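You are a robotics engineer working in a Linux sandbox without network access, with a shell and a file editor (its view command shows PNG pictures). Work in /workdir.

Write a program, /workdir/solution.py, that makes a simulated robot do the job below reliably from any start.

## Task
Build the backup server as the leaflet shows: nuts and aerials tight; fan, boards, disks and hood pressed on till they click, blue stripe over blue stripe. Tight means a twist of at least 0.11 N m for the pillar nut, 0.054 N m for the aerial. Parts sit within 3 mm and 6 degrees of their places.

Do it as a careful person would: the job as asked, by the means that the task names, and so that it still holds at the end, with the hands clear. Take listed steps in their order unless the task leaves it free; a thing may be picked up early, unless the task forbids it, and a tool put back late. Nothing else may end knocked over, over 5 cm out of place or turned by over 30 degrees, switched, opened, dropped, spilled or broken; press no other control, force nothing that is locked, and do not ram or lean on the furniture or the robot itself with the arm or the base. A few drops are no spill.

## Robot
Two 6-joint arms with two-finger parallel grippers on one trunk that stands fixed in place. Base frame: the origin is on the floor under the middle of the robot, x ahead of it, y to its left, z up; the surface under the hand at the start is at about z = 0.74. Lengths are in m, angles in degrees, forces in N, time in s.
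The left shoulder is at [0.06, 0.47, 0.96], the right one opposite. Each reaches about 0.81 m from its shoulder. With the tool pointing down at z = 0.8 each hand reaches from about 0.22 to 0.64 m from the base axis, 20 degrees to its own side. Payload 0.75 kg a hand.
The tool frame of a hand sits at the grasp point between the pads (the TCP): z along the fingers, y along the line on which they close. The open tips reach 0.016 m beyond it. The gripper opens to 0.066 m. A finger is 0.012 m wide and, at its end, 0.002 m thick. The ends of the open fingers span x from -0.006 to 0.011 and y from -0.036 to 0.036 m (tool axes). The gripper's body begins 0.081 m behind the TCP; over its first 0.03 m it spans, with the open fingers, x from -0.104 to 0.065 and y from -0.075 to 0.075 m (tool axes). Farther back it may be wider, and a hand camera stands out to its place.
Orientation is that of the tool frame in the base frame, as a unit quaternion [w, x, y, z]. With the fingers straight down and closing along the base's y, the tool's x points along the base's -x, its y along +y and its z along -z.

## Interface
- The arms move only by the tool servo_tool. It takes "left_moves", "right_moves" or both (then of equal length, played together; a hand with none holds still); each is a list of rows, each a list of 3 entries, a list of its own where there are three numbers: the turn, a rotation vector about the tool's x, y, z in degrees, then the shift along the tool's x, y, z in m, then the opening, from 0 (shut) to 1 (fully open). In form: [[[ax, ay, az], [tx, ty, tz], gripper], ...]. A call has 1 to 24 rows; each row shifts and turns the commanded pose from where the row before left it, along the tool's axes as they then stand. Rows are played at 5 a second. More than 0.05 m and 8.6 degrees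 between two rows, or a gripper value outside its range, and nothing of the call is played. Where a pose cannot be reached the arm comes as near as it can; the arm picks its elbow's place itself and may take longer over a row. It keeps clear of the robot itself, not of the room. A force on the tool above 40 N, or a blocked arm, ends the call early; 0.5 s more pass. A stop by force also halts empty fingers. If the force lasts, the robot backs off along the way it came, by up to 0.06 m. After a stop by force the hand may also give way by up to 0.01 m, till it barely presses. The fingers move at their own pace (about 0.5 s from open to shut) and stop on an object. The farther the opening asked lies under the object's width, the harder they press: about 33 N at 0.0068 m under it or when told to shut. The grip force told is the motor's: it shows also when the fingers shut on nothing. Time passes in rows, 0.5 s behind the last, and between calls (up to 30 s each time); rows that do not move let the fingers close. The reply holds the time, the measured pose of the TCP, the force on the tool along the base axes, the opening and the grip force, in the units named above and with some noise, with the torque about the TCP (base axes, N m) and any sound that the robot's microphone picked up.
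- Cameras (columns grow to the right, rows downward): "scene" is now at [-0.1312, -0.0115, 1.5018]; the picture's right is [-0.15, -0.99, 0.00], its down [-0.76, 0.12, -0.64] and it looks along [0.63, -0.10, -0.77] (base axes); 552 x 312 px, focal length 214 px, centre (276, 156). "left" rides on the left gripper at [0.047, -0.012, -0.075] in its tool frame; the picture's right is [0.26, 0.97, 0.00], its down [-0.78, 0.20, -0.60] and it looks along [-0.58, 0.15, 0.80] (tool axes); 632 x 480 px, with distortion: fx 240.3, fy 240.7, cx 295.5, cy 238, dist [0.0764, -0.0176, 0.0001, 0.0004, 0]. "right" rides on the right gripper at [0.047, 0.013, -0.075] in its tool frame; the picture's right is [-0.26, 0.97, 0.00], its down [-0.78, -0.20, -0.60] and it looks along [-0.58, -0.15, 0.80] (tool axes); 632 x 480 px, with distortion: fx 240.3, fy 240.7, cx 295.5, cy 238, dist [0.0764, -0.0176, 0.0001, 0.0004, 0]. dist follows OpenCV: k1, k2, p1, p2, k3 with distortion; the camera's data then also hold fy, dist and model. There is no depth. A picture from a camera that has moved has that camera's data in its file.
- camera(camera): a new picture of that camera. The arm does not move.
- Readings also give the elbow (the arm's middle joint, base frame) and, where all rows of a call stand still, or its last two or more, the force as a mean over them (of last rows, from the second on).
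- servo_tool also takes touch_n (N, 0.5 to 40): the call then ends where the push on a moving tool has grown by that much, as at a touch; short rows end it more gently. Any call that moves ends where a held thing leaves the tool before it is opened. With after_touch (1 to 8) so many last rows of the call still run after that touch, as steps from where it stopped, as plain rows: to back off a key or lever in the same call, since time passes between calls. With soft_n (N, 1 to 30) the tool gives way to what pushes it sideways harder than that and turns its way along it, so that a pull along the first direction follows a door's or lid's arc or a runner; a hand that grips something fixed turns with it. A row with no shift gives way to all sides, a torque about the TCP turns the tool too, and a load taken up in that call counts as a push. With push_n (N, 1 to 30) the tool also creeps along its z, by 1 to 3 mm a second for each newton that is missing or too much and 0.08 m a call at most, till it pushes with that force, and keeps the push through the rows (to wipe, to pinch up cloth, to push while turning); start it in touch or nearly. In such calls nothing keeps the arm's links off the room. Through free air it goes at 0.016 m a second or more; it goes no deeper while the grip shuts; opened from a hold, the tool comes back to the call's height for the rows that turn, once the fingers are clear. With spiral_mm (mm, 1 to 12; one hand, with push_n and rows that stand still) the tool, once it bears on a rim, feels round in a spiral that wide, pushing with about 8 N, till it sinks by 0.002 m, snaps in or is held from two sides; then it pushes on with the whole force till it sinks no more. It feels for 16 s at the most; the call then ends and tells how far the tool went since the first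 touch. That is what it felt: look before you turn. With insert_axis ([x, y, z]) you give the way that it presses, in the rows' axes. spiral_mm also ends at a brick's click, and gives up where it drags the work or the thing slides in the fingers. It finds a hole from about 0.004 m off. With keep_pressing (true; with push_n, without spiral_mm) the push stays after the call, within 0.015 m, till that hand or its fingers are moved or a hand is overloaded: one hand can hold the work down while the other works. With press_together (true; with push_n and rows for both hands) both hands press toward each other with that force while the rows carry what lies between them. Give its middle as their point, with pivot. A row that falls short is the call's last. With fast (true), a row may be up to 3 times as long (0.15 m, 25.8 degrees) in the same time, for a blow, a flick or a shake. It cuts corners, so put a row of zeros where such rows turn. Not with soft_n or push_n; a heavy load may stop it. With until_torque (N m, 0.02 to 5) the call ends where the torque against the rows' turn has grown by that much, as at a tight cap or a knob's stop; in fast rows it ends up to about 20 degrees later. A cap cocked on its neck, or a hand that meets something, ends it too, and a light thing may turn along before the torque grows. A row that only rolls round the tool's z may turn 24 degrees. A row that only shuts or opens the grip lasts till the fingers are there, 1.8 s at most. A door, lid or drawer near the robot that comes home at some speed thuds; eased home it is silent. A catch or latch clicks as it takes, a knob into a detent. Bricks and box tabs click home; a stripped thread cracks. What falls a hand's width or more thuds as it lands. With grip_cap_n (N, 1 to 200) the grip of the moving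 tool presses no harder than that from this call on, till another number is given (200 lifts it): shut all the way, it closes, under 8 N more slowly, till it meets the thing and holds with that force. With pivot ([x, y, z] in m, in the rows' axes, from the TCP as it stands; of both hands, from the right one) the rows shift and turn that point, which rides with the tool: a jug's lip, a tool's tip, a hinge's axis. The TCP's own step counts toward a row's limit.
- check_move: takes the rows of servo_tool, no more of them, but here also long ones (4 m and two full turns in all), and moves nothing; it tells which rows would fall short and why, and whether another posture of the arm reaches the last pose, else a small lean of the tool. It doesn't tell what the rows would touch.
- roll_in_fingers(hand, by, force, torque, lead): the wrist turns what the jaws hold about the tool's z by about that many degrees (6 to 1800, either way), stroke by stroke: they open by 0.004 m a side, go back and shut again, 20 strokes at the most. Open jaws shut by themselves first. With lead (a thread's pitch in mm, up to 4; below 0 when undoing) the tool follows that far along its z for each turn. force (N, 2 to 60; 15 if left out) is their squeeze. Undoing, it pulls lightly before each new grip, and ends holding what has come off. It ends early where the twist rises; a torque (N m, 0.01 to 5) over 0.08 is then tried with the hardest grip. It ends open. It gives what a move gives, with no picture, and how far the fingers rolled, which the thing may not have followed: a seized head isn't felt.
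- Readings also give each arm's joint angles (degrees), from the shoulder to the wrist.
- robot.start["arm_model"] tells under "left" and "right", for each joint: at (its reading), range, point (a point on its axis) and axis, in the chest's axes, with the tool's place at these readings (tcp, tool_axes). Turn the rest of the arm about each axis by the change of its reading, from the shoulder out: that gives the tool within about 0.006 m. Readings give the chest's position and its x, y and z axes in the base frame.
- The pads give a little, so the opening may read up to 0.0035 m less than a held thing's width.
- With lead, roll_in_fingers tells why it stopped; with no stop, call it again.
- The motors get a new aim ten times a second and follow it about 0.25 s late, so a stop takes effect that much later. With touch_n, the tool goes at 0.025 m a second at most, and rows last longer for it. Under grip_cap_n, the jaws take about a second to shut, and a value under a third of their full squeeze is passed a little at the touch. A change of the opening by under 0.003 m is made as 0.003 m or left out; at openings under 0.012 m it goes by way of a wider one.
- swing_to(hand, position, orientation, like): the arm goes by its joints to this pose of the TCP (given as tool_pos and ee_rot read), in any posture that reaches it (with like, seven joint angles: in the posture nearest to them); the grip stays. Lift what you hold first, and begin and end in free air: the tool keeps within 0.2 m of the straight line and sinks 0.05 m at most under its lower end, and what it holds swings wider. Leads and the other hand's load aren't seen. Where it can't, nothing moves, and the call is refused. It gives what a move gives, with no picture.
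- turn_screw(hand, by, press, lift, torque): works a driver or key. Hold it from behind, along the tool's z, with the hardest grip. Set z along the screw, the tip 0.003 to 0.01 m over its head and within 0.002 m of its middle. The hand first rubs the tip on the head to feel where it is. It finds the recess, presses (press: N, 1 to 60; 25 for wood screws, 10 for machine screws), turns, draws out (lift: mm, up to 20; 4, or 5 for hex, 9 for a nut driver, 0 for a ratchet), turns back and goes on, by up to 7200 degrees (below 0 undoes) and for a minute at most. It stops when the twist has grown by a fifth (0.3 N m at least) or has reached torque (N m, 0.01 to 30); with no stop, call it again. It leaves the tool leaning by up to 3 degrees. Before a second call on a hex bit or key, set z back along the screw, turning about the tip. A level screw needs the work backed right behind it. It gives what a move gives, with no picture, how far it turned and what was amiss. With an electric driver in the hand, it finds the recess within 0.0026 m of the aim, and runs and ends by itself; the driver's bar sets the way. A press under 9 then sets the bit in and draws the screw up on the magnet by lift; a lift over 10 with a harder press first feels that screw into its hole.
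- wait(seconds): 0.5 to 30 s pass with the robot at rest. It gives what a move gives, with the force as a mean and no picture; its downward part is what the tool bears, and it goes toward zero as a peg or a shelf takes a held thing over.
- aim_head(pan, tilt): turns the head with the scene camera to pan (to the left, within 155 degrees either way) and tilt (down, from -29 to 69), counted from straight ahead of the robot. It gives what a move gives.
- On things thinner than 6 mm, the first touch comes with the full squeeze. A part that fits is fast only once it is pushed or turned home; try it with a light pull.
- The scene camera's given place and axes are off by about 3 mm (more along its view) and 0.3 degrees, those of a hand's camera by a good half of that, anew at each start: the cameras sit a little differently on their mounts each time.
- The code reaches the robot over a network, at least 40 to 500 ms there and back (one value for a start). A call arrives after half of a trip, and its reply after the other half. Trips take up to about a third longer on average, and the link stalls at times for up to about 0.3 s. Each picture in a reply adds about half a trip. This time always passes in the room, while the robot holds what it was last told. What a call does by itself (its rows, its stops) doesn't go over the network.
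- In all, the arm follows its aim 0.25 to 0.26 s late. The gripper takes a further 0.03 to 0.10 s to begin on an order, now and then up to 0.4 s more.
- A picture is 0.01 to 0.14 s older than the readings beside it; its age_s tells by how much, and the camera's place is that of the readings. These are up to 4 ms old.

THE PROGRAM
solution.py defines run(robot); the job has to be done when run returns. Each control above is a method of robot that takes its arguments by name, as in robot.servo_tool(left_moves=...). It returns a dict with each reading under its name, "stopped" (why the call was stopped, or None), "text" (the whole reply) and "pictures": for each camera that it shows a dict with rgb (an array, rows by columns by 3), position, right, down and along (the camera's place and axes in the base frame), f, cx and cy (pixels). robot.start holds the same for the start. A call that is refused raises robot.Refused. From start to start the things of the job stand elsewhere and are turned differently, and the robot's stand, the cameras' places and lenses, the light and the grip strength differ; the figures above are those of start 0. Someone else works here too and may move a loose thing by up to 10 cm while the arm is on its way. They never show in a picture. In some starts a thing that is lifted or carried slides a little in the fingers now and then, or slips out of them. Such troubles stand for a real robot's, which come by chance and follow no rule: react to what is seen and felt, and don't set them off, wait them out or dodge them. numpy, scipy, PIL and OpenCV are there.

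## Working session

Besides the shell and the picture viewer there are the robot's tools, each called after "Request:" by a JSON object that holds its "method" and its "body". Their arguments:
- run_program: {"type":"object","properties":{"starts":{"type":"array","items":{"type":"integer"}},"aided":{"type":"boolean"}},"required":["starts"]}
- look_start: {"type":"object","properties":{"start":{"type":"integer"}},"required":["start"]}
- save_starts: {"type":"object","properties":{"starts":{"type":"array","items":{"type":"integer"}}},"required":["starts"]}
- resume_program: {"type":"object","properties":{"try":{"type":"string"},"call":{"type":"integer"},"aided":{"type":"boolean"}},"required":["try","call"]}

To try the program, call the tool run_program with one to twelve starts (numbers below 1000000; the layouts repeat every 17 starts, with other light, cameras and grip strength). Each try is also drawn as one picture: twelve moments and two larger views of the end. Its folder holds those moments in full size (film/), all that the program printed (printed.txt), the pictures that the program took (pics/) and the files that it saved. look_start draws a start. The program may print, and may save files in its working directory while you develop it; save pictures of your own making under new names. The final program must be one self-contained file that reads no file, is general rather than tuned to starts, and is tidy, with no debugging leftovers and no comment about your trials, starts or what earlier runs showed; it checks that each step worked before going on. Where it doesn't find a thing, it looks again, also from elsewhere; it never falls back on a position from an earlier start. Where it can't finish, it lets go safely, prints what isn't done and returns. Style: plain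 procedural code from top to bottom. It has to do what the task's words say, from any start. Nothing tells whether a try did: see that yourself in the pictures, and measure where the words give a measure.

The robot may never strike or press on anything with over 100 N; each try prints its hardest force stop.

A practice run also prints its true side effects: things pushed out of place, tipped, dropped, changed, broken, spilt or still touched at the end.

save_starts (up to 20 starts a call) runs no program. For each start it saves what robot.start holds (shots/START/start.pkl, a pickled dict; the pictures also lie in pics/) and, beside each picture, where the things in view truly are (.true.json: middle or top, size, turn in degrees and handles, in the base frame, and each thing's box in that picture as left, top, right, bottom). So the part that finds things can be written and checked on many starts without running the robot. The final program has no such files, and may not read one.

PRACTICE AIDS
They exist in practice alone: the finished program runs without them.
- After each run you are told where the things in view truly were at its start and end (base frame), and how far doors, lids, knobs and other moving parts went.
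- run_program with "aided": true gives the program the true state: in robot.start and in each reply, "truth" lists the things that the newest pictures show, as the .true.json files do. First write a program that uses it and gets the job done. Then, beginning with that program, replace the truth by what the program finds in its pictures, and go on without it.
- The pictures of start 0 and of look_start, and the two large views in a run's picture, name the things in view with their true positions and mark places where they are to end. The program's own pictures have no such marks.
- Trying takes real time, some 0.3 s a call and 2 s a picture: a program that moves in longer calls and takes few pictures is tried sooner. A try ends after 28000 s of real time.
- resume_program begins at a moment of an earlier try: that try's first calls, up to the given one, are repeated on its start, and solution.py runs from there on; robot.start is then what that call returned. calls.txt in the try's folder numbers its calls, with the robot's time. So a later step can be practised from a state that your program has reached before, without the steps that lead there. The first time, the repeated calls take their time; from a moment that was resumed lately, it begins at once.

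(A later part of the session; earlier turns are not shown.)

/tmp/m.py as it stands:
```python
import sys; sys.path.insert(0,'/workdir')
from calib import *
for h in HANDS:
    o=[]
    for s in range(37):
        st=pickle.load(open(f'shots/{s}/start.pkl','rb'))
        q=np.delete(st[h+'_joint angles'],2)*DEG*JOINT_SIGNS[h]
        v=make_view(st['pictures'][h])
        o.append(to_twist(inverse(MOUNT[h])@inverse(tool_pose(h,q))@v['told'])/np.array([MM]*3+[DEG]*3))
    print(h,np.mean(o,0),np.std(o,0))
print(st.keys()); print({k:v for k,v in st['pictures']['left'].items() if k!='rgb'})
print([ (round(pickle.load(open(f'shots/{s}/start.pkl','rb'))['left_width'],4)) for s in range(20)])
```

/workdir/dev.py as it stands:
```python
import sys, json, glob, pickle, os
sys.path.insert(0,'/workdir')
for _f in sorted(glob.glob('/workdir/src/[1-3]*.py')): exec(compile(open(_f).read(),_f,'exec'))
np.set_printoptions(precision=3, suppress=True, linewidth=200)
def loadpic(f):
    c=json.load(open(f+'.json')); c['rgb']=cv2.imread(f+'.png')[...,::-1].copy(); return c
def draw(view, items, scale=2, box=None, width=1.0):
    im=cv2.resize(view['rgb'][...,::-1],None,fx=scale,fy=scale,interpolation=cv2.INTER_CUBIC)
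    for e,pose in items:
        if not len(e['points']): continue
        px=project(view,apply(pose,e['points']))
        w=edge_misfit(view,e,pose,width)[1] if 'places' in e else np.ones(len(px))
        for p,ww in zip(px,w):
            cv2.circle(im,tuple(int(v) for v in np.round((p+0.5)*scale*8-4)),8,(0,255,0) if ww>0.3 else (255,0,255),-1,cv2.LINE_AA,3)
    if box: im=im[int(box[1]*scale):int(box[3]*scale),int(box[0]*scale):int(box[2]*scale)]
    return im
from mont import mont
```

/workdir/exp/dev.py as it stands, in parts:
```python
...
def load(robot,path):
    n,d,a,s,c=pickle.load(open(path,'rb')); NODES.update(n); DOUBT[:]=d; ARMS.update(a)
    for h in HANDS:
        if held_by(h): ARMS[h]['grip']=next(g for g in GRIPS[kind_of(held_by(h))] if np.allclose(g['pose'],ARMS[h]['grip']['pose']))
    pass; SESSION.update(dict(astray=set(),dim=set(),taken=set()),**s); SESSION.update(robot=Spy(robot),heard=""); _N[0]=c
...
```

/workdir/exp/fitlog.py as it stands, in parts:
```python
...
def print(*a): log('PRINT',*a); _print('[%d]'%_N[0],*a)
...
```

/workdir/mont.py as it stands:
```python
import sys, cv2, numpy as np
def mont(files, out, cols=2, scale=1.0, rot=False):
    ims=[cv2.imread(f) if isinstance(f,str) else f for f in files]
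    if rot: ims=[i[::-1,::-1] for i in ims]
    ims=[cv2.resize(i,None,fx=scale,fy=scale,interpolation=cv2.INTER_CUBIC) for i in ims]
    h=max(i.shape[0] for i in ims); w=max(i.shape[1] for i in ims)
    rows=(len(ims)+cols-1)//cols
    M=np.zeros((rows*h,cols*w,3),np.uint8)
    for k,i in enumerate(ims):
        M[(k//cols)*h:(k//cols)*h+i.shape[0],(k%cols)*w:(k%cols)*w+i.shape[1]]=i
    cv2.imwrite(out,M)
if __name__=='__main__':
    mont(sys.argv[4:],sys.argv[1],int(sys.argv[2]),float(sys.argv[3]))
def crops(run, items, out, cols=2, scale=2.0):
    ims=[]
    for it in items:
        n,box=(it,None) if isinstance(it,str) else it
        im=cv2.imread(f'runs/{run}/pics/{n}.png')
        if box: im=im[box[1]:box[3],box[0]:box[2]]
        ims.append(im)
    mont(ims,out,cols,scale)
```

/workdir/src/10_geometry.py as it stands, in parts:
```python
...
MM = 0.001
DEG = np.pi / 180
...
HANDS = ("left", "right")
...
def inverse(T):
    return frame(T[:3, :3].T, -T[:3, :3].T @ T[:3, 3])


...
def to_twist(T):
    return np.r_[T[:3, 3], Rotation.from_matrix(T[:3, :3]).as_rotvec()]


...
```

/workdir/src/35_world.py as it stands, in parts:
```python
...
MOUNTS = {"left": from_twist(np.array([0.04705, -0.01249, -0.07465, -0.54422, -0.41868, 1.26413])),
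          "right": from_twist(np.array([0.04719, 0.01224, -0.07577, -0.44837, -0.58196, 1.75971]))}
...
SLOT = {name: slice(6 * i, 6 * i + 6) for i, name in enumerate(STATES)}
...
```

```bash
cd /workdir && cat m.py && sed -n 1,400p runs/042_start0/log.txt | cut -c1-170 | awk -F'[][]' '$2<335' | grep -v "see .* True share 0.[6-9]" | head -230
```

```text
import sys,cv2,glob
from mont import mont
# usage: m.py run cols scale n[:x0,y0,x1,y1] ...   (n = call number; prefix r for raw picture)
run,cols,sc=sys.argv[1],int(sys.argv[2]),float(sys.argv[3]); ims=[]; box=None
run=glob.glob('runs/'+run+'*')[0]
def raw(n):
    P=sorted(glob.glob(run+'/pics/*.png'),key=lambda f:int(f.split('/')[-1].split('_')[0])); C=[int(l.split()[0].strip(':.')) for l in open(run+'/calls.txt') if 'camera' in l]
    return P[len(P)-len(C)+C.index(n)]
for a in sys.argv[4:]:
    n,*b=a.split(':')
    if b: box=[int(v) for v in b[0].split(',')] if b[0] else None
    if n[0]=='r':
        im=cv2.resize(cv2.imread(raw(int(n[1:]))),None,fx=2,fy=2,interpolation=cv2.INTER_CUBIC)
    else: im=cv2.imread(run+'/see_%04d.jpg'%int(n))
    if box: im=im[2*box[1]:2*box[3],2*box[0]:2*box[2]]
    im=cv2.resize(im,None,fx=sc/2,fy=sc/2,interpolation=cv2.INTER_AREA if sc<2 else cv2.INTER_CUBIC); cv2.putText(im,n,(5,20),0,0.6,(0,255,255),2); ims.append(im)
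mont(ims,'v/a.png',cols)
[19] CHECKPOINT survey call 19
[19] plan_case_path . -0.8
[19]    plan_case_path done 11s 
[19] next_hop heat sink . .
[19]    next_hop done 2s 
[19] pick left heat sink [307  54 740  86   0] lean 0 w 46
[23]    see nut 1 True share 0.57 n 47 surprise 1.6 [-1.2  0.3  0.2 -0.3 -1.2  0. ]
[28]    pick done 26s ('F [ 3.3 -3.9 -0.2] T [ 0.01  0.02 -0.05] w 45.0 sq 33', array([-0.6,  0. , -0.6, -0. , -0.2, -0. ]))
[30]    see heat sink True share 0.56 n 469 surprise 1.0 [ 0.1 -0.2  0.6  0.2 -0.2  0.1]
[30] put left [320 294 740  90   0]
[32]    see heat sink True share 0.54 n 475 surprise 0.6 [ 0.1 -0.1  0.1 -0.  -0.1 -0.1]
[36] let_go left .
[38]    let_go done 2s F [ 0.  -0.2 -0.7] T [0.03 0.04 0.  ] w 56.0 sq 0
[40]    put done 17s F [-0.3  0.9 -3.6] T [ 0.   -0.07  0.02] w 56.0 sq 0
[40] next_hop fan . .
[40]    next_hop done 3s 
[40] pick left fan [328 -13 740  -2   0] lean 0 w 46
[51]    pick done 20s ('F [ 3.4 -5.3  0.4] T [0.03 0.02 0.03] w 44.8 sq 33', array([ 0.2,  0. , -0. ,  0. ,  0. ,  0. ]))
[53] put left [440 294 740   0   0]
[59] let_go left .
[61]    let_go done 2s F [ 0.   0.1 -0.2] T [ 0.03  0.02 -0.02] w 55.9 sq 0
[63]    put done 18s F [-0.9 -0.6 -2.4] T [-0.03 -0.07  0.03] w 55.9 sq 0
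[63] next_hop nut 1 . .
[63]    next_hop done 11s 
[63] pick left nut 1 [385 -93 745 111  80] lean -52 w 15
[69]    see nut 1 True share 0.53 n 59 surprise 1.3 [ 0.   0.2  0.2  0.   0.4 -0.1]
[75]    pick done 20s ('F [ 0.2 -0.4  0. ] T [-0.08 -0.01  0.03] w 14.6 sq 33', array([ 2. ,  0. ,  1.5, -0. ,  0.2, -0. ]))
[77] put left [ 536  294  740 -105    0]
[83] let_go left .
[85]    let_go done 3s F [-3.1  0.2 -0.9] T [ 0.   -0.07  0.05] w 24.5 sq 0
[87]    see nut 1 True share 0.55 n 46 surprise 1.6 [-0.4  0.3  1.2  0.2  0.2  0. ]
[87]    put done 22s F [ 5.5  0.  -4.4] T [-0.02 -0.15  0.  ] w 24.5 sq 0
[87] slide_case .
[87] pick left case [511  -9 740 -96   0] lean -8 w 2
[91]    see case True share 0.59 n 742 surprise 1.4 [-1.2 -1.4 -0.3 -0.2  0.  -0. ]
[96]    pick done 20s ('F [ 6.9 -7.  -0.5] T [-0.02 -0.01  0.03] w 2.9 sq 33', array([ 0.4,  0. , -0. ,  0. , -0. , -0. ]))
[98]      sliding [ 500.    0.  740. -102.] [ 0.5  0.2 -0.6 -0.2  0.1 -0.3] F [ 3.  -3.  -0.5] T [-0.42 -0.13  0.07] w 2.9 sq 33
[100]      sliding [ 487.    2.  740. -110.] [ 0.5  0.1 -0.6 -0.5  0.  -1.2] F [ 8.7 -7.   0. ] T [0.02 0.   0.38] w 2.9 sq 33
[102]    see case True share 0.49 n 565 surprise 4.0 [-11.8  -0.6   0.8   1.    0.7   9.8]
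[102]      sliding [ 481.    6.  740. -119.] [  0.8   1.   -0.5   1.6  -0.6 -10.7] F [-4.1  2.4  2.5] T [-0.18 -0.09  0.55] w 4.9 sq 33
[102] let_go left .
[104]    let_go done 3s F [-0.4  0.5 -0.1] T [0.05 0.06 0.02] w 9.5 sq 0
[106]    slide_case done 40s (array([  63.8, -159.2,   -0. ,    0. ,   -0. ,  -61.2]), 'true [0.485, 0.007, 0.757] yaw -120.0 tilt 0 est-true [-4. -0.  0.]')
[106] plan_case_path . -0.8
[106]    plan_case_path done 5s 
[106] slide_case .
[106] pick right case [ 481    7  740 -120    0] lean 0 w 16
[120]    pick done 27s ('F [-0.3 -0.6  8.6] T [-0.15  0.24 -0.11] w 16.0 sq 33', array([-0.2, -0. ,  3.4,  0. , -0.1, -0. ]))
[122]    see case True share 0.57 n 874 surprise 1.8 [ 2.8 -0.4 -0.9 -0.8 -0.8  1. ]
[122]      sliding [ 475.   -4.  740. -125.] [-1.  -2.3  3.7  0.8  0.7 -1. ] F [12.6  9.5 -2.5] T [-0.3   0.09  0.13] w 16.0 sq 33
[124]    see case True share 0.58 n 877 surprise 0.5 [ 0.1 -0.8 -0.1  0.5 -0.1  1.1]
[124]      sliding [ 465.    4.  740. -138.] [-0.8 -2.2  3.7  0.9  0.3 -2.1] F [9.2 5.4 5.5] T [-0.19  0.39  0.63] w 16.1 sq 32
[126]    see case True share 0.59 n 821 surprise 3.3 [ 0.7 -7.1  0.1 -0.2  0.1  8. ]
[126]      sliding [ 465.    8.  740. -144.] [ -0.   -2.1   3.7   0.8   0.6 -10.1] F [ -2.7 -12.5   8.4] T [0.02 0.04 0.64] w 18.1 sq 33
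[128]      sliding [ 463.   10.  740. -150.] [  0.4  -2.1   3.8   1.1   1.1 -15.3] F [  3.4 -10.7  12.5] T [-0.19  0.24  0.87] w 19.6 sq 33
[128] let_go right .
[130]    let_go done 4s F [3.  4.  3.5] T [-0.12  0.1   0.02] w 24.3 sq 1
[132]    slide_case done 58s (array([126.1, -82.1,   0. ,   0. ,  -0. , -27.6]), 'true [0.468, 0.009, 0.757] yaw -152.0 tilt 0 est-true [-5.  1.  0.]')
[132] plan_case_path . -0.8
[132]    plan_case_path done 5s 
[132] slide_case .
[132] pick right case [ 463   10  740 -152    0] lean -8 w 16
[143]    pick done 21s ('F [ 2.7  1.2 14.8] T [-0.44  0.39 -0.01] w 16.0 sq 33', array([-0.8, -0. ,  3.5,  0. , -0.3, -0. ]))
[145]      sliding [ 460.   11.  740. -156.] [-1.8 -1.8  3.9  1.1  0.4 -1.8] F [ 8.7  4.5 -1.3] T [-0.1   0.27  0.43] w 16.1 sq 33
[147]      sliding [ 446.   20.  740. -168.] [-1.8 -1.9  3.9  1.1  0.3 -1.2] F [7.5 1.7 0.4] T [-0.19  0.47  0.14] w 16.0 sq 33
[149]      sliding [ 427.   25.  739. -178.] [-1.8 -1.9  4.   0.8 -0.1 -1.1] F [ 4.4  0.4 -5.5] T [0.14 0.07 0.01] w 16.1 sq 34
[151]      sliding [412.  23. 739. 177.] [-1.7 -1.8  3.9  1.3 -0.7 -1.1] F [11.5  4.   0.9] T [-0.08  0.33  0.08] w 16.0 sq 33
[153]      sliding [375.  27. 739. 177.] [-1.7 -2.   3.9  0.5 -0.7 -0.7] F [ 5.3  1.6 -3. ] T [ 0.13 -0.1  -0.14] w 16.0 sq 34
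[155]      sliding [345.  28. 739. 177.] [-1.7 -1.9  3.8  0.9 -0.9 -0.6] F [ 9.3  6.6 -1.2] T [-0.1   0.5   0.09] w 16.0 sq 33
[157]      sliding [332.  25. 739. 173.] [-1.6 -1.9  3.9  1.2 -0.8 -0.9] F [10.3  5.5 -1.4] T [-0.12  0.52  0.08] w 16.0 sq 33
[159]      sliding [332.  25. 739. 173.] [-1.7 -1.9  3.9  1.  -0.8 -0.7] F [ 3.6 -6.3 10.9] T [ 0.35  0.05 -0.09] w 16.0 sq 33
[159] let_go right .
[161]    let_go done 4s F [-0.4 -1.   0.2] T [ 0.05 -0.03  0.03] w 23.9 sq 0
[163]    slide_case done 72s (array([12.7,  1.1,  0.1, -0. , -0. ,  0. ]), 'true [0.338, 0.024, 0.757] yaw 173.0 tilt 0 est-true [-6.  1.  0.]')
[163] next_hop processor . .
[163]    next_hop done 0s 
[163] pick right processor [310 -96 761 -90   0] lean -8 w 38
[170]    see processor True share 0.59 n 186 surprise 3.2 [-0.1 -0.1  0.6 -0.9 -0.2  0.1]
[176]    pick done 31s ('F [2.2 2.6 0.1] T [ 0.06 -0.02  0.02] w 36.3 sq 33', array([ 0.7, -0. , -0.7,  0. ,  0.1, -0. ]))
[178]    see processor True share 0.41 n 135 surprise 3.8 [ 0.  -1.8 -0.  -2.8  0.8  1.2]
[178] line_up right [-33   0  17   0   0] 0.006
[181]    see processor False share 0.32 n 116 surprise 0.5 [ 0.   0.   0.1  0.1  0.2 -0.1]
[181]    see processor False share 0.33 n 114 surprise 0.7 [-0.   1.   1.5  1.7  0.2  0. ]
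[183]    see processor True share 0.40 n 157 surprise 1.9 [ 0.1  0.6  0.6  0.3  0.4 -0.1]
[184]    line_up done 18s [ 0.3  0.4 -1.2  0.9 -2.4 -1. ]
[185]      push to 0.0 2N -> [-1.7 -1.4  6. ] [-0.3  0.  -0.1] F [ -8.5 -11.2  16.2] T [-0.15 -0.22 -0.07] w 36.3 sq 33
[187]      push to 0.0 2N -> [-1.5 -1.   5.8] [-0.4  0.5  0.1] F [ 1.4  0.4 17.4] T [-0.33 -0.21 -0.1 ] w 36.3 sq 33
[189]    see processor True share 0.46 n 124 surprise 1.0 [-0.  -0.1 -0.   0.1  0.2 -0.2]
[190]      push to 0.0 2N -> [-1.1 -0.7  6.1] [-0.5  0.3 -0.2] F [-0.7  0.1  8.5] T [-0.14 -0.21 -0.13] w 36.3 sq 33
[192]      push to 0.0 2N -> [-0.7 -0.6  6.1] [-0.8  0.7 -0.1] F [6.1 6.9 2.5] T [-0.07  0.   -0.02] w 36.3 sq 34
[194]      push to 0.0 2N -> [-0.2  0.3  6.2] [-0.4  0.4 -0.1] F [ 0.4  0.9 -0.3] T [ 0.07 -0.07  0.06] w 36.3 sq 32
[196]      push to 0.0 2N -> [ 0.8 -0.9  6.2] [-0.3  0.4 -0. ] F [1.5 0.  1.3] T [-0.01 -0.04  0.02] w 36.3 sq 33
[201]    see case True share 0.43 n 1059 surprise 4.4 [-3.5  7.5  4.4  0.6  0.5 -0.4]
[201]    see processor True share 0.43 n 48 surprise 1.7 [-0.2 -1.2  4.1  4.5  0.1  0. ]
[203]    WATCH processor [ 0.7 -1.1  6.2  0.1  0.1  0.1] -> [ 1.1 -4.  10.3  4.7  0.   0.2]
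[204]      push to 0.0 2N -> [ 0.9 -3.6 10.6] [-1.2  0.4  0.1] F [2.  4.5 4.2] T [ 0.04 -0.13  0.03] w 36.3 sq 33
[206]      push to 0.0 2N -> [ 0.1 -4.  10.4] [-1.   0.3 -0. ] F [-3.3 -2.2 20.1] T [-0.32 -0.31 -0.05] w 36.3 sq 33
[208]      push to 0.0 2N -> [ 0.6 -1.4 10.3] [-1.6  0.9 -0. ] F [4.  9.2 3.2] T [ 0.   -0.05  0.03] w 36.3 sq 33
[210]      push to 0.0 2N -> [-0.4 -1.5 10.4] [-1.5  0.8  0.4] F [4.6 7.5 3.8] T [-0.07 -0.05  0.06] w 36.3 sq 33
[215]    see case True share 0.53 n 1085 surprise 2.6 [-1.8  3.6  1.   0.4  0.5 -0.1]
[215]    see processor True share 0.43 n 52 surprise 0.4 [ 0.3 -0.4  0.8  0.3  0.1  0. ]
[217]    WATCH processor [-1.3 -3.4 10.5 -0.5  0.3  0. ] -> [-1.  -5.7 11.2 -0.4  0.4  0.1]
[218]      push to 0.0 2N -> [-0.4 -3.  11.3] [-1.9  0.8  0.1] F [3.7 8.3 3.8] T [-0.05 -0.08  0.01] w 36.3 sq 33
[220]      push to 0.0 2N -> [-1.3  3.  10.7] [-1.3  0.6 -0.1] F [1.4 2.9 4.3] T [ 0.08  0.08 -0.04] w 36.3 sq 33
[221] PRINT Setback with the processor: the processor does not go in
[221] step_back
[222] plan_case_path . -0.8
[222]    plan_case_path done 5s 
[222] next_hop processor . .
[222]    next_hop done 0s 
[222] line_up right [-33   0  17   0   0] 0.006
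[224]    see processor True share 0.38 n 118 surprise 3.6 [-0.2  2.7 -2.4 -1.5  0.3 -0. ]
[226]    see processor True share 0.44 n 123 surprise 1.6 [-0.  -0.2 -0.6 -0.3  0.1 -0. ]
[226]    see case True share 0.49 n 689 surprise 0.8 [-0.2 -0.   0.2  0.  -0.   0. ]
[230]    line_up done 19s [ 0.4  0.5 -3.3  1.8  0.9 -0.9]
[231]      push to 0.0 2N -> [-1.2 -2.2  8.3] [-0.7  0.1 -0.1] F [-2.9 -2.7 20.6] T [-0.32 -0.18 -0.15] w 36.3 sq 33
[233]      push to 0.0 2N -> [-1.1 -2.   8.1] [-0.5  0.6  0.2] F [-4.  -6.9 18.5] T [-0.12 -0.32 -0.08] w 36.3 sq 32
[235]    see processor True share 0.47 n 123 surprise 1.3 [-0.  -0.3 -0.5 -0.4  0.1 -0.1]
[236]      push to 0.0 2N -> [-1.3  0.7  8.2] [0.  0.  0.2] F [ -8.8 -12.2  18.8] T [-0.14 -0.33 -0.18] w 36.3 sq 33
[238]      push to 0.0 2N -> [-1.4  0.7  8.1] [-0.5  0.3 -0.1] F [ 0.3 -2.9 20.4] T [-0.33 -0.22 -0.06] w 36.3 sq 33
[240]      push to 0.0 2N -> [-1.4  0.6  8.1] [-0.4  0.4 -0. ] F [-3.3 -6.1 20.5] T [-0.28 -0.27 -0.1 ] w 36.3 sq 33
[242]      push to 0.0 2N -> [-1.4  0.6  8. ] [-0.3  0.4 -0.2] F [-3.3 -6.5 19.4] T [-0.26 -0.29 -0.08] w 36.3 sq 33
[247]    see case True share 0.53 n 1087 surprise 3.3 [-0.8  5.1  0.5  0.2  0.4 -0.2]
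[247]    see processor False share 0.41 n 53 surprise 1.3 [-0.3 -2.8  2.4  1.7  0.   0.1]
[249]    WATCH processor [-1.2  0.5  8.2  0.   0.2 -0.1] -> [-1.1 -1.5  8.   0.1  0.2 -0.1]
[250]      push to 0.0 2N -> [1.3 0.3 8.3] [-0.4  0.4  0. ] F [-2.  -3.4  1.8] T [ 0.01 -0.1  -0.03] w 36.3 sq 34
[252]      push to 0.0 2N -> [ 0.4 -1.6  8. ] [-0.3  0.2  0. ] F [-3.4 -5.7 19.2] T [-0.32 -0.26 -0.12] w 36.3 sq 33
[254]      push to 0.0 2N -> [ 0.9 -1.1  8.2] [-1.   0.9  0.1] F [5.2 6.8 4.5] T [-0.04 -0.06  0.07] w 36.3 sq 33
[256]      push to 0.0 2N -> [ 0.5 -1.7  8.1] [-1.1  0.4  0.1] F [-2.6 -1.1  9.5] T [ 0.   -0.22 -0.07] w 36.3 sq 33
[261]    see case True share 0.53 n 1103 surprise 1.7 [-0.8  2.3  0.2  0.2  0.3 -0. ]
[261]    see processor True share 0.43 n 52 surprise 1.1 [-0.3 -1.7  2.5  1.4  0.   0.1]
[263]    WATCH processor [ 0.4 -1.8  8.1 -0.5  0.   0.2] -> [ 0.2 -4.8 10.7  1.3 -0.1  0.2]
[264]      push to 0.0 2N -> [ 0.5 -3.7 10.5] [-1.5  0.7  0.4] F [3.8 7.6 4.7] T [-0.07 -0.11 -0.02] w 36.3 sq 33
[266]      push to 0.0 2N -> [ 1.3  0.  10.9] [-1.3  0.7  0.3] F [0.9 4.8 3.2] T [ 0.04 -0.11 -0.01] w 36.3 sq 33
[267] PRINT Setback with the processor: the processor does not go in
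[267] step_back
[268] plan_case_path . 3
[268]    plan_case_path done 5s 
[268] next_hop processor . .
[268]    next_hop done 4s 
[268] put right [ 380 -102  740    0    0]
[271]    see processor True share 0.37 n 132 surprise 5.7 [-0.3  4.3  1.   1.9  0.3 -0. ]
[277] let_go right .
[279]    let_go done 4s F [-1.8 -1.7  0.7] T [ 0.   -0.06  0.02] w 48.3 sq 0
[281]    put done 44s F [ 0.2  2.2 -3.1] T [ 0.   -0.05  0.01] w 48.3 sq 0
[281] slide_case .
[281] pick left case [336  22 740 173   0] lean 0 w 16
[295]    pick done 26s ('F [ 2.4 -2.2  0. ] T [-0.25 -0.07  0.04] w 16.0 sq 33', array([-1.4,  0. ,  1.3, -0. , -0.3, -0. ]))
[297]    see case True share 0.58 n 833 surprise 0.4 [ 0.3  0.1 -0.2  0.3 -0.7 -0.2]
[297]      sliding [327.  29. 740. 179.] [-1.6 -0.1  0.9 -0.7 -0.1  0.2] F [ 8.1 -5.3 -0.6] T [ 0.03  0.09 -0.25] w 16.0 sq 33
[299]    see case True share 0.53 n 821 surprise 0.2 [ 0.  -0.3 -0.  -0.1  0.   0.4]
[299]      sliding [319.  28. 740. 180.] [-1.6 -0.   0.9 -0.7 -0.1 -0.2] F [ 6.6 -4.  -0.4] T [-0.05  0.17 -0.01] w 16.0 sq 33
[299] let_go left .
[301]    let_go done 3s F [-0.9  1.2 -0.9] T [0.06 0.04 0.  ] w 23.9 sq 0
[303]    slide_case done 41s (array([ 6.3,  5.8,  0. ,  0. , -0. , -1.3]), 'true [0.322, 0.031, 0.757] yaw 179.0 tilt 0 est-true [-3. -2.  0.]')
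[303] next_hop processor . .
[303]    next_hop done 0s 
[303] pick right processor [ 380 -101  740    1    0] lean -8 w 38
[316]    pick done 18s ('F [-1.4 -3.4 29.4] T [-0.27  0.27 -0.04] w 36.5 sq 33', array([-1.3,  0.1,  6.4, -0. ,  0.2,  0. ]))
[318]    see processor True share 0.43 n 188 surprise 2.6 [ 0.  -0.5  0.  -0.9 -0.3  1.2]
[318] line_up right [-33   0  17   0   0] 0.006
[321]    see processor True share 0.49 n 136 surprise 2.0 [ 0.  -0.1  0.2  1.   0.1  0.2]
[323]    see processor False share 0.16 n 120 surprise 1.9 [-0.  -0.5 -0.1  0.3  0.   0.1]
[323]    see processor True share 0.47 n 90 surprise 1.0 [-0.   2.7  0.9  6.3  0.   0.1]
[325]    line_up done 21s [-1.3  0.2  4.9  0.2 -6.3 -1.2]
[326]      push to 0.0 2N -> [-1.3 -2.8  0.6] [-0.8 -0.2  0. ] F [-1.4 -1.9 22.8] T [-0.15  0.52  0.1 ] w 36.5 sq 32
[327]      push to 0.0 5N -> [-2.2 -4.1  0.6] [0.3 0.2 0.3] F [-5.2 -8.8 21.6] T [0.02 0.41 0.1 ] w 36.3 sq 33
[327] let_go right case
[329]    let_go done 2s F [ 0.2 -0.3  0.7] T [ 0.05 -0.04 -0.01] w 48.3 sq 0
[331]    see case True share 0.47 n 689 surprise 4.1 [-0.2 -1.8 -0.4 -0.2  0.  -0. ]
[331] PRINT Setback with the processor: the processor is off its seat
[331] step_back
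[331] plan_case_path . -0.8
[331]    plan_case_path done 5s 
[331] next_hop processor . .
[331]    next_hop done 0s 
[331] pick left processor [ 352   35  757 -180    3] lean 0 w 38
```

```bash
cd /workdir && cat full.py && cat > ckcam.py <<'E'
import sys,glob,pickle
from full import *
np.set_printoptions(precision=2,suppress=True,linewidth=200)
for run in sys.argv[1:]:
  for d in glob.glob('runs/'+run+'*'):
    cks=sorted([(pickle.load(open(f,'rb')),f) for f in glob.glob(d+'/ck_*.pkl')],key=lambda c:c[0][4])
    print(d)
    for (n,D,a,s,c),f in cks:
        out=[]
        for h in HANDS:
            t=to_twist(inverse(MOUNTS[h])@n[h+' camera']['pose']); sd=np.sqrt(np.diag(D)[SLOT[h+' camera']])
            out.append('%s cam %s %s sd %s off %s'%(h[0],np.round(t[:3]/MM,1),np.round(t[3:]/DEG,2),np.round(sd[:3]/MM,1),np.round(n[h]['offsets']/DEG,1)))
        print('%4d %-12s'%(c,f.split('ck_')[1][:-4][-12:]),' | '.join(out))
E
python3 ckcam.py 042_start0 042_start1 042_start2 042_start3
```

```text
from dev import *
for _f in sorted(glob.glob('/workdir/src/[4-9]*.py')): exec(compile(open(_f).read(),_f,'exec'))
from plot import panel
runs/042_start0
  19 survey       l cam [ 0.3 -1.4 -3.1] [ 0.18  0.04 -0.13] sd [0.4 0.4 0.3] off [ 0.6  0.4 -0.6 -0.5  2.2 -1. ] | r cam [-0.5 -2.5  8.7] [ 0.14  0.58 -0.37] sd [0.4 0.3 0.3] off [ 0.9 -0.5 -0.6 -0.7  0.9  3.6]
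 360 ne_processor l cam [ 0.  -1.5 -3.2] [ 0.08  0.22 -0.15] sd [0.1 0.1 0.1] off [ 0.8  0.1  0.  -0.6  1.9 -0.9] | r cam [ 0.3 -2.5  8. ] [ 0.11  0.78 -0.53] sd [0.2 0.2 0.1] off [ 0.7 -0.4 -0.6 -0.7  0.7  3.5]
 391 ne_heat_sink l cam [ 0.  -1.6 -3.2] [ 0.06  0.21 -0.16] sd [0.1 0.1 0.1] off [ 0.8  0.1  0.  -0.6  1.9 -1. ] | r cam [ 0.3 -2.5  8. ] [ 0.11  0.78 -0.53] sd [0.2 0.2 0.1] off [ 0.7 -0.4 -0.6 -0.7  0.7  3.5]
 478 done_nut_1   l cam [ 0.  -1.6 -3.2] [ 0.04  0.23 -0.16] sd [0.1 0.1 0.1] off [ 0.8  0.   0.1 -0.6  2.  -1. ] | r cam [ 0.3 -2.5  8. ] [ 0.11  0.78 -0.53] sd [0.2 0.2 0.1] off [ 0.7 -0.4 -0.6 -0.7  0.7  3.5]
 765 done_nut_2   l cam [-0.  -1.7 -3.1] [ 0.02  0.28 -0.2 ] sd [0.1 0.1 0.1] off [ 0.8  0.   0.1 -0.7  2.  -0.9] | r cam [ 0.5 -2.5  7.9] [ 0.07  0.78 -0.6 ] sd [0.1 0.1 0.1] off [ 0.7 -0.4 -0.5 -0.6  0.6  3.5]
 796 done_fan     l cam [-0.  -1.7 -3.1] [ 0.02  0.27 -0.2 ] sd [0.1 0.1 0.1] off [ 0.8 -0.   0.2 -0.7  2.  -0.9] | r cam [ 0.5 -2.5  7.9] [ 0.07  0.78 -0.6 ] sd [0.1 0.1 0.1] off [ 0.8 -0.4 -0.5 -0.6  0.6  3.5]
 822 ireless_card l cam [-0.  -1.7 -3.1] [ 0.01  0.27 -0.2 ] sd [0.1 0.1 0.1] off [ 0.8  0.   0.1 -0.7  2.  -0.9] | r cam [ 0.5 -2.5  7.9] [ 0.07  0.78 -0.6 ] sd [0.1 0.1 0.1] off [ 0.8 -0.4 -0.5 -0.6  0.6  3.5]
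 848 one_memory_1 l cam [-0.  -1.7 -3.1] [ 0.01  0.27 -0.2 ] sd [0.1 0.1 0.1] off [ 0.8  0.   0.1 -0.7  2.  -0.9] | r cam [ 0.5 -2.5  7.9] [ 0.07  0.78 -0.6 ] sd [0.1 0.1 0.1] off [ 0.8 -0.4 -0.5 -0.6  0.6  3.5]
 883 one_memory_2 l cam [-0.  -1.7 -3.1] [ 0.02  0.27 -0.2 ] sd [0.1 0.1 0.1] off [ 0.8 -0.   0.1 -0.7  2.  -0.9] | r cam [ 0.5 -2.5  7.9] [ 0.07  0.78 -0.6 ] sd [0.1 0.1 0.1] off [ 0.8 -0.4 -0.5 -0.6  0.6  3.5]
 913 done_disk_1  l cam [-0.  -1.7 -3.1] [ 0.02  0.27 -0.21] sd [0.1 0.1 0.1] off [ 0.8 -0.   0.1 -0.7  2.  -0.9] | r cam [ 0.5 -2.5  7.9] [ 0.07  0.78 -0.6 ] sd [0.1 0.1 0.1] off [ 0.8 -0.4 -0.5 -0.6  0.6  3.5]
 940 done_disk_2  l cam [-0.  -1.7 -3.1] [ 0.02  0.28 -0.21] sd [0.1 0.1 0.1] off [ 0.8 -0.   0.2 -0.7  2.  -0.9] | r cam [ 0.5 -2.5  7.9] [ 0.07  0.78 -0.6 ] sd [0.1 0.1 0.1] off [ 0.8 -0.4 -0.5 -0.6  0.6  3.5]
1051 done_hood    l cam [-0.  -1.7 -3.1] [ 0.02  0.28 -0.2 ] sd [0.1 0.1 0.1] off [ 0.8 -0.   0.2 -0.7  2.1 -0.9] | r cam [ 0.8 -2.6  7.9] [ 0.01  0.74 -0.61] sd [0.1 0.1 0.1] off [ 0.8 -0.4 -0.6 -0.6  0.6  3.4]
1197 one_aerial_1 l cam [-0.  -1.7 -3.1] [ 0.02  0.28 -0.2 ] sd [0.1 0.1 0.1] off [ 0.8 -0.   0.1 -0.7  2.1 -1. ] | r cam [ 0.9 -2.5  7.9] [ 0.01  0.73 -0.61] sd [0.1 0.1 0.1] off [ 0.8 -0.4 -0.5 -0.7  0.5  3.4]
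1358 one_aerial_2 l cam [-0.1 -1.7 -3. ] [ 0.01  0.35 -0.24] sd [0.1 0.1 0.1] off [ 0.8 -0.   0.1 -0.7  2.1 -0.9] | r cam [ 0.9 -2.6  7.9] [-0.01  0.72 -0.62] sd [0.1 0.1 0.1] off [ 0.7 -0.4 -0.5 -0.6  0.5  3.4]
runs/042_start1
  19 survey       l cam [-0.5 -1.9  0.6] [ 0.05  0.1  -0.05] sd [0.4 0.4 0.3] off [ 0.9 -0.1 -0.1 -1.8 -0.   2.4] | r cam [0.1 0.5 0.2] [-0.03 -0.17  0.01] sd [0.4 0.4 0.3] off [ 1.2  0.7 -0.8 -3.2 -0.9  0.2]
 183 ne_processor l cam [-0.7 -1.9  0.4] [ 0.04  0.21 -0.15] sd [0.1 0.1 0.1] off [ 0.9 -0.1 -0.1 -1.9 -0.1  2.6] | r cam [0.1 0.4 0.4] [-0.08 -0.23  0.19] sd [0.2 0.2 0.2] off [ 1.1  0.7 -0.8 -3.  -0.8  0. ]
 204 ne_heat_sink l cam [-0.7 -1.8  0.4] [ 0.06  0.21 -0.14] sd [0.1 0.1 0.1] off [ 1.  -0.1 -0.1 -1.9 -0.1  2.6] | r cam [0.1 0.4 0.4] [-0.08 -0.23  0.19] sd [0.2 0.2 0.2] off [ 1.1  0.7 -0.8 -3.  -0.8  0. ]
 328 done_nut_1   l cam [-0.8 -1.8  0.5] [ 0.06  0.29 -0.22] sd [0.1 0.1 0.1] off [ 0.9 -0.1 -0.1 -1.9 -0.1  2.7] | r cam [-0.1  0.3  0.5] [-0.1  -0.23  0.1 ] sd [0.2 0.2 0.2] off [ 1.   0.7 -0.8 -3.  -0.9  0. ]
 448 done_nut_2   l cam [-0.9 -1.8  0.5] [ 0.04  0.32 -0.24] sd [0.1 0.1 0.1] off [ 0.9 -0.1 -0.1 -1.9 -0.2  2.7] | r cam [-0.1  0.3  0.5] [-0.1  -0.23  0.1 ] sd [0.2 0.2 0.2] off [ 1.   0.7 -0.8 -3.  -0.9  0. ]
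 474 done_fan     l cam [-0.9 -1.8  0.5] [ 0.04  0.31 -0.23] sd [0.1 0.1 0.1] off [ 0.9 -0.1 -0.1 -1.9 -0.2  2.7] | r cam [-0.1  0.3  0.5] [-0.1  -0.23  0.1 ] sd [0.2 0.2 0.2] off [ 1.   0.7 -0.8 -3.  -0.9  0. ]
 497 ireless_card l cam [-0.9 -1.8  0.6] [ 0.05  0.31 -0.24] sd [0.1 0.1 0.1] off [ 1.  -0.1 -0.1 -1.9 -0.2  2.7] | r cam [-0.1  0.3  0.5] [-0.1  -0.23  0.1 ] sd [0.2 0.2 0.2] off [ 1.   0.7 -0.8 -3.  -0.9  0. ]
 526 one_memory_1 l cam [-0.9 -1.8  0.6] [ 0.05  0.32 -0.23] sd [0.1 0.1 0.1] off [ 1.  -0.1 -0.1 -1.9 -0.2  2.7] | r cam [-0.1  0.3  0.5] [-0.1  -0.23  0.1 ] sd [0.2 0.2 0.2] off [ 1.   0.7 -0.8 -3.  -0.9  0. ]
 551 one_memory_2 l cam [-0.9 -1.8  0.6] [ 0.06  0.32 -0.23] sd [0.1 0.1 0.1] off [ 1.  -0.1 -0.1 -1.9 -0.2  2.7] | r cam [-0.1  0.3  0.5] [-0.1  -0.23  0.1 ] sd [0.2 0.2 0.2] off [ 1.   0.7 -0.8 -3.  -0.9  0. ]
 578 done_disk_1  l cam [-0.9 -1.8  0.6] [ 0.06  0.32 -0.24] sd [0.1 0.1 0.1] off [ 1.  -0.1 -0.1 -1.9 -0.2  2.8] | r cam [-0.1  0.3  0.5] [-0.1  -0.23  0.1 ] sd [0.2 0.2 0.2] off [ 1.   0.7 -0.8 -3.  -0.9  0. ]
 610 done_disk_2  l cam [-0.9 -1.8  0.6] [ 0.06  0.32 -0.25] sd [0.1 0.1 0.1] off [ 1.  -0.1 -0.1 -1.9 -0.2  2.8] | r cam [-0.1  0.3  0.5] [-0.1  -0.23  0.1 ] sd [0.2 0.2 0.2] off [ 1.   0.7 -0.8 -3.  -0.9  0. ]
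 659 done_hood    l cam [-0.9 -1.8  0.6] [ 0.07  0.32 -0.25] sd [0.1 0.1 0.1] off [ 0.9 -0.1 -0.1 -1.9 -0.2  2.7] | r cam [0.1 0.3 0.4] [-0.09 -0.29  0.16] sd [0.2 0.2 0.1] off [ 1.   0.7 -0.8 -3.  -0.8 -0.1]
1069 one_aerial_1 l cam [-0.9 -1.8  0.6] [ 0.07  0.32 -0.26] sd [0.1 0.1 0.1] off [ 0.9 -0.1 -0.  -1.9 -0.2  2.7] | r cam [0.4 0.5 0.2] [-0.03 -0.43  0.36] sd [0.1 0.1 0.1] off [ 1.   0.7 -0.6 -2.9 -1.  -0.2]
runs/042_start2
  19 survey       l cam [-1.6  2.4 -3.1] [-0.11  0.   -0.17] sd [0.4 0.4 0.3] off [ 0.7 -0.3  0.3 -1.3  0.1 -2.9] | r cam [-2.6  1.2 -0. ] [-0.13 -0.09  0.17] sd [0.4 0.4 0.3] off [-0.5 -0.3  0.4  1.7 -0.7 -1.2]
 177 ne_processor l cam [-2.1  2.5 -3.1] [-0.09  0.26 -0.24] sd [0.1 0.1 0.1] off [ 0.8 -0.2  0.2 -1.5 -0.1 -2.6] | r cam [-2.7  1.2 -0. ] [-0.12 -0.07  0.19] sd [0.4 0.4 0.3] off [-0.5 -0.3  0.4  1.6 -0.7 -1.2]
 204 ne_heat_sink l cam [-2.1  2.5 -3.2] [-0.08  0.25 -0.23] sd [0.1 0.1 0.1] off [ 0.8 -0.2  0.2 -1.5 -0.1 -2.6] | r cam [-2.7  1.2 -0. ] [-0.12 -0.07  0.19] sd [0.4 0.4 0.3] off [-0.5 -0.3  0.4  1.6 -0.7 -1.2]
 302 done_nut_1   l cam [-2.1  2.5 -3.1] [-0.09  0.26 -0.24] sd [0.1 0.1 0.1] off [ 0.9 -0.2  0.3 -1.6 -0.2 -2.6] | r cam [-2.7  1.2 -0. ] [-0.12 -0.06  0.19] sd [0.4 0.4 0.3] off [-0.5 -0.3  0.4  1.6 -0.6 -1.3]
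 418 done_nut_2   l cam [-2.   2.6 -3.2] [-0.08  0.25 -0.24] sd [0.1 0.1 0.1] off [ 0.8 -0.2  0.3 -1.6 -0.2 -2.6] | r cam [-2.7  1.2 -0. ] [-0.12 -0.06  0.19] sd [0.4 0.4 0.3] off [-0.5 -0.3  0.4  1.6 -0.6 -1.2]
 448 done_fan     l cam [-2.   2.6 -3.2] [-0.08  0.24 -0.24] sd [0.1 0.1 0.1] off [ 0.8 -0.2  0.3 -1.6 -0.2 -2.6] | r cam [-2.7  1.2 -0. ] [-0.12 -0.06  0.19] sd [0.4 0.4 0.3] off [-0.5 -0.3  0.4  1.6 -0.6 -1.2]
 485 ireless_card l cam [-2.   2.6 -3.2] [-0.07  0.24 -0.25] sd [0.1 0.1 0.1] off [ 0.9 -0.2  0.3 -1.6 -0.2 -2.6] | r cam [-2.5  1.2 -0.1] [-0.12 -0.14  0.13] sd [0.3 0.3 0.2] off [-0.7 -0.3  0.4  1.7 -0.8 -1.3]
 619 one_memory_1 l cam [-2.   2.6 -3.2] [-0.07  0.24 -0.24] sd [0.1 0.1 0.1] off [ 0.9 -0.2  0.3 -1.6 -0.2 -2.5] | r cam [-2.6  1.1  0. ] [-0.22 -0.15  0.01] sd [0.2 0.2 0.1] off [-0.7 -0.4  0.6  1.9 -0.9 -1.3]
 651 one_memory_2 l cam [-2.   2.6 -3.2] [-0.06  0.25 -0.24] sd [0.1 0.1 0.1] off [ 0.9 -0.2  0.3 -1.6 -0.2 -2.5] | r cam [-2.6  1.   0. ] [-0.23 -0.15  0.01] sd [0.2 0.2 0.1] off [-0.7 -0.4  0.6  1.9 -0.9 -1.3]
 959 done_disk_1  l cam [-2.1  2.6 -3.1] [-0.05  0.29 -0.27] sd [0.1 0.1 0.1] off [ 0.9 -0.2  0.3 -1.5 -0.2 -2.4] | r cam [-2.5  1.   0. ] [-0.23 -0.16  0.01] sd [0.2 0.2 0.1] off [-0.8 -0.5  0.6  1.9 -0.9 -1.4]
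1037 done_disk_2  l cam [-2.1  2.6 -3.1] [-0.06  0.3  -0.29] sd [0.1 0.1 0.1] off [ 1.  -0.2  0.4 -1.6 -0.3 -2.4] | r cam [-2.6  1.1  0. ] [-0.2  -0.15  0.02] sd [0.2 0.1 0.1] off [-0.7 -0.4  0.6  1.8 -0.8 -1.4]
1272 done_hood    l cam [-2.1  2.6 -3.1] [-0.04  0.29 -0.27] sd [0.1 0.1 0.1] off [ 0.9 -0.2  0.4 -1.6 -0.3 -2.4] | r cam [-2.3  1.   0. ] [-0.22 -0.25  0.  ] sd [0.1 0.1 0.1] off [-0.7 -0.4  0.6  1.9 -0.9 -1.3]
runs/042_start3
  19 survey       l cam [-0.7 -0.4  1.5] [-0.19  0.04 -0.11] sd [0.4 0.4 0.3] off [ 1.  -0.2  0.1 -0.9  1.7  1.3] | r cam [ 0.4 -0.6  0.3] [0.28 0.01 0.1 ] sd [0.4 0.4 0.3] off [ 0.2  0.1 -0.5  0.6 -0.1 -0.3]
 232 ne_processor l cam [-1.  -0.5  1.6] [-0.25  0.21 -0.25] sd [0.1 0.1 0.1] off [ 1.1 -0.1  0.1 -1.   1.6  1.6] | r cam [ 0.4 -0.6  0.2] [0.29 0.01 0.13] sd [0.3 0.3 0.2] off [ 0.1  0.1 -0.5  0.6 -0.1 -0.4]
 366 ne_heat_sink l cam [-1.  -0.6  1.6] [-0.27  0.23 -0.25] sd [0.1 0.1 0.1] off [ 1.1 -0.1  0.1 -1.1  1.6  1.6] | r cam [ 0.4 -0.6  0.2] [0.28 0.03 0.14] sd [0.3 0.3 0.2] off [ 0.1  0.  -0.4  0.6 -0.  -0.4]
```

```bash
cd /workdir && python3 m.py 042_start0 2 1.3 170:100,130,560,480 178 183 189 && ls runs/042_start0 | head -8
```

```text
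calls.txt
ck_done_aerial_1.pkl
ck_done_aerial_2.pkl
ck_done_disk_1.pkl
ck_done_disk_2.pkl
ck_done_fan.pkl
ck_done_heat_sink.pkl
ck_done_hood.pkl
```

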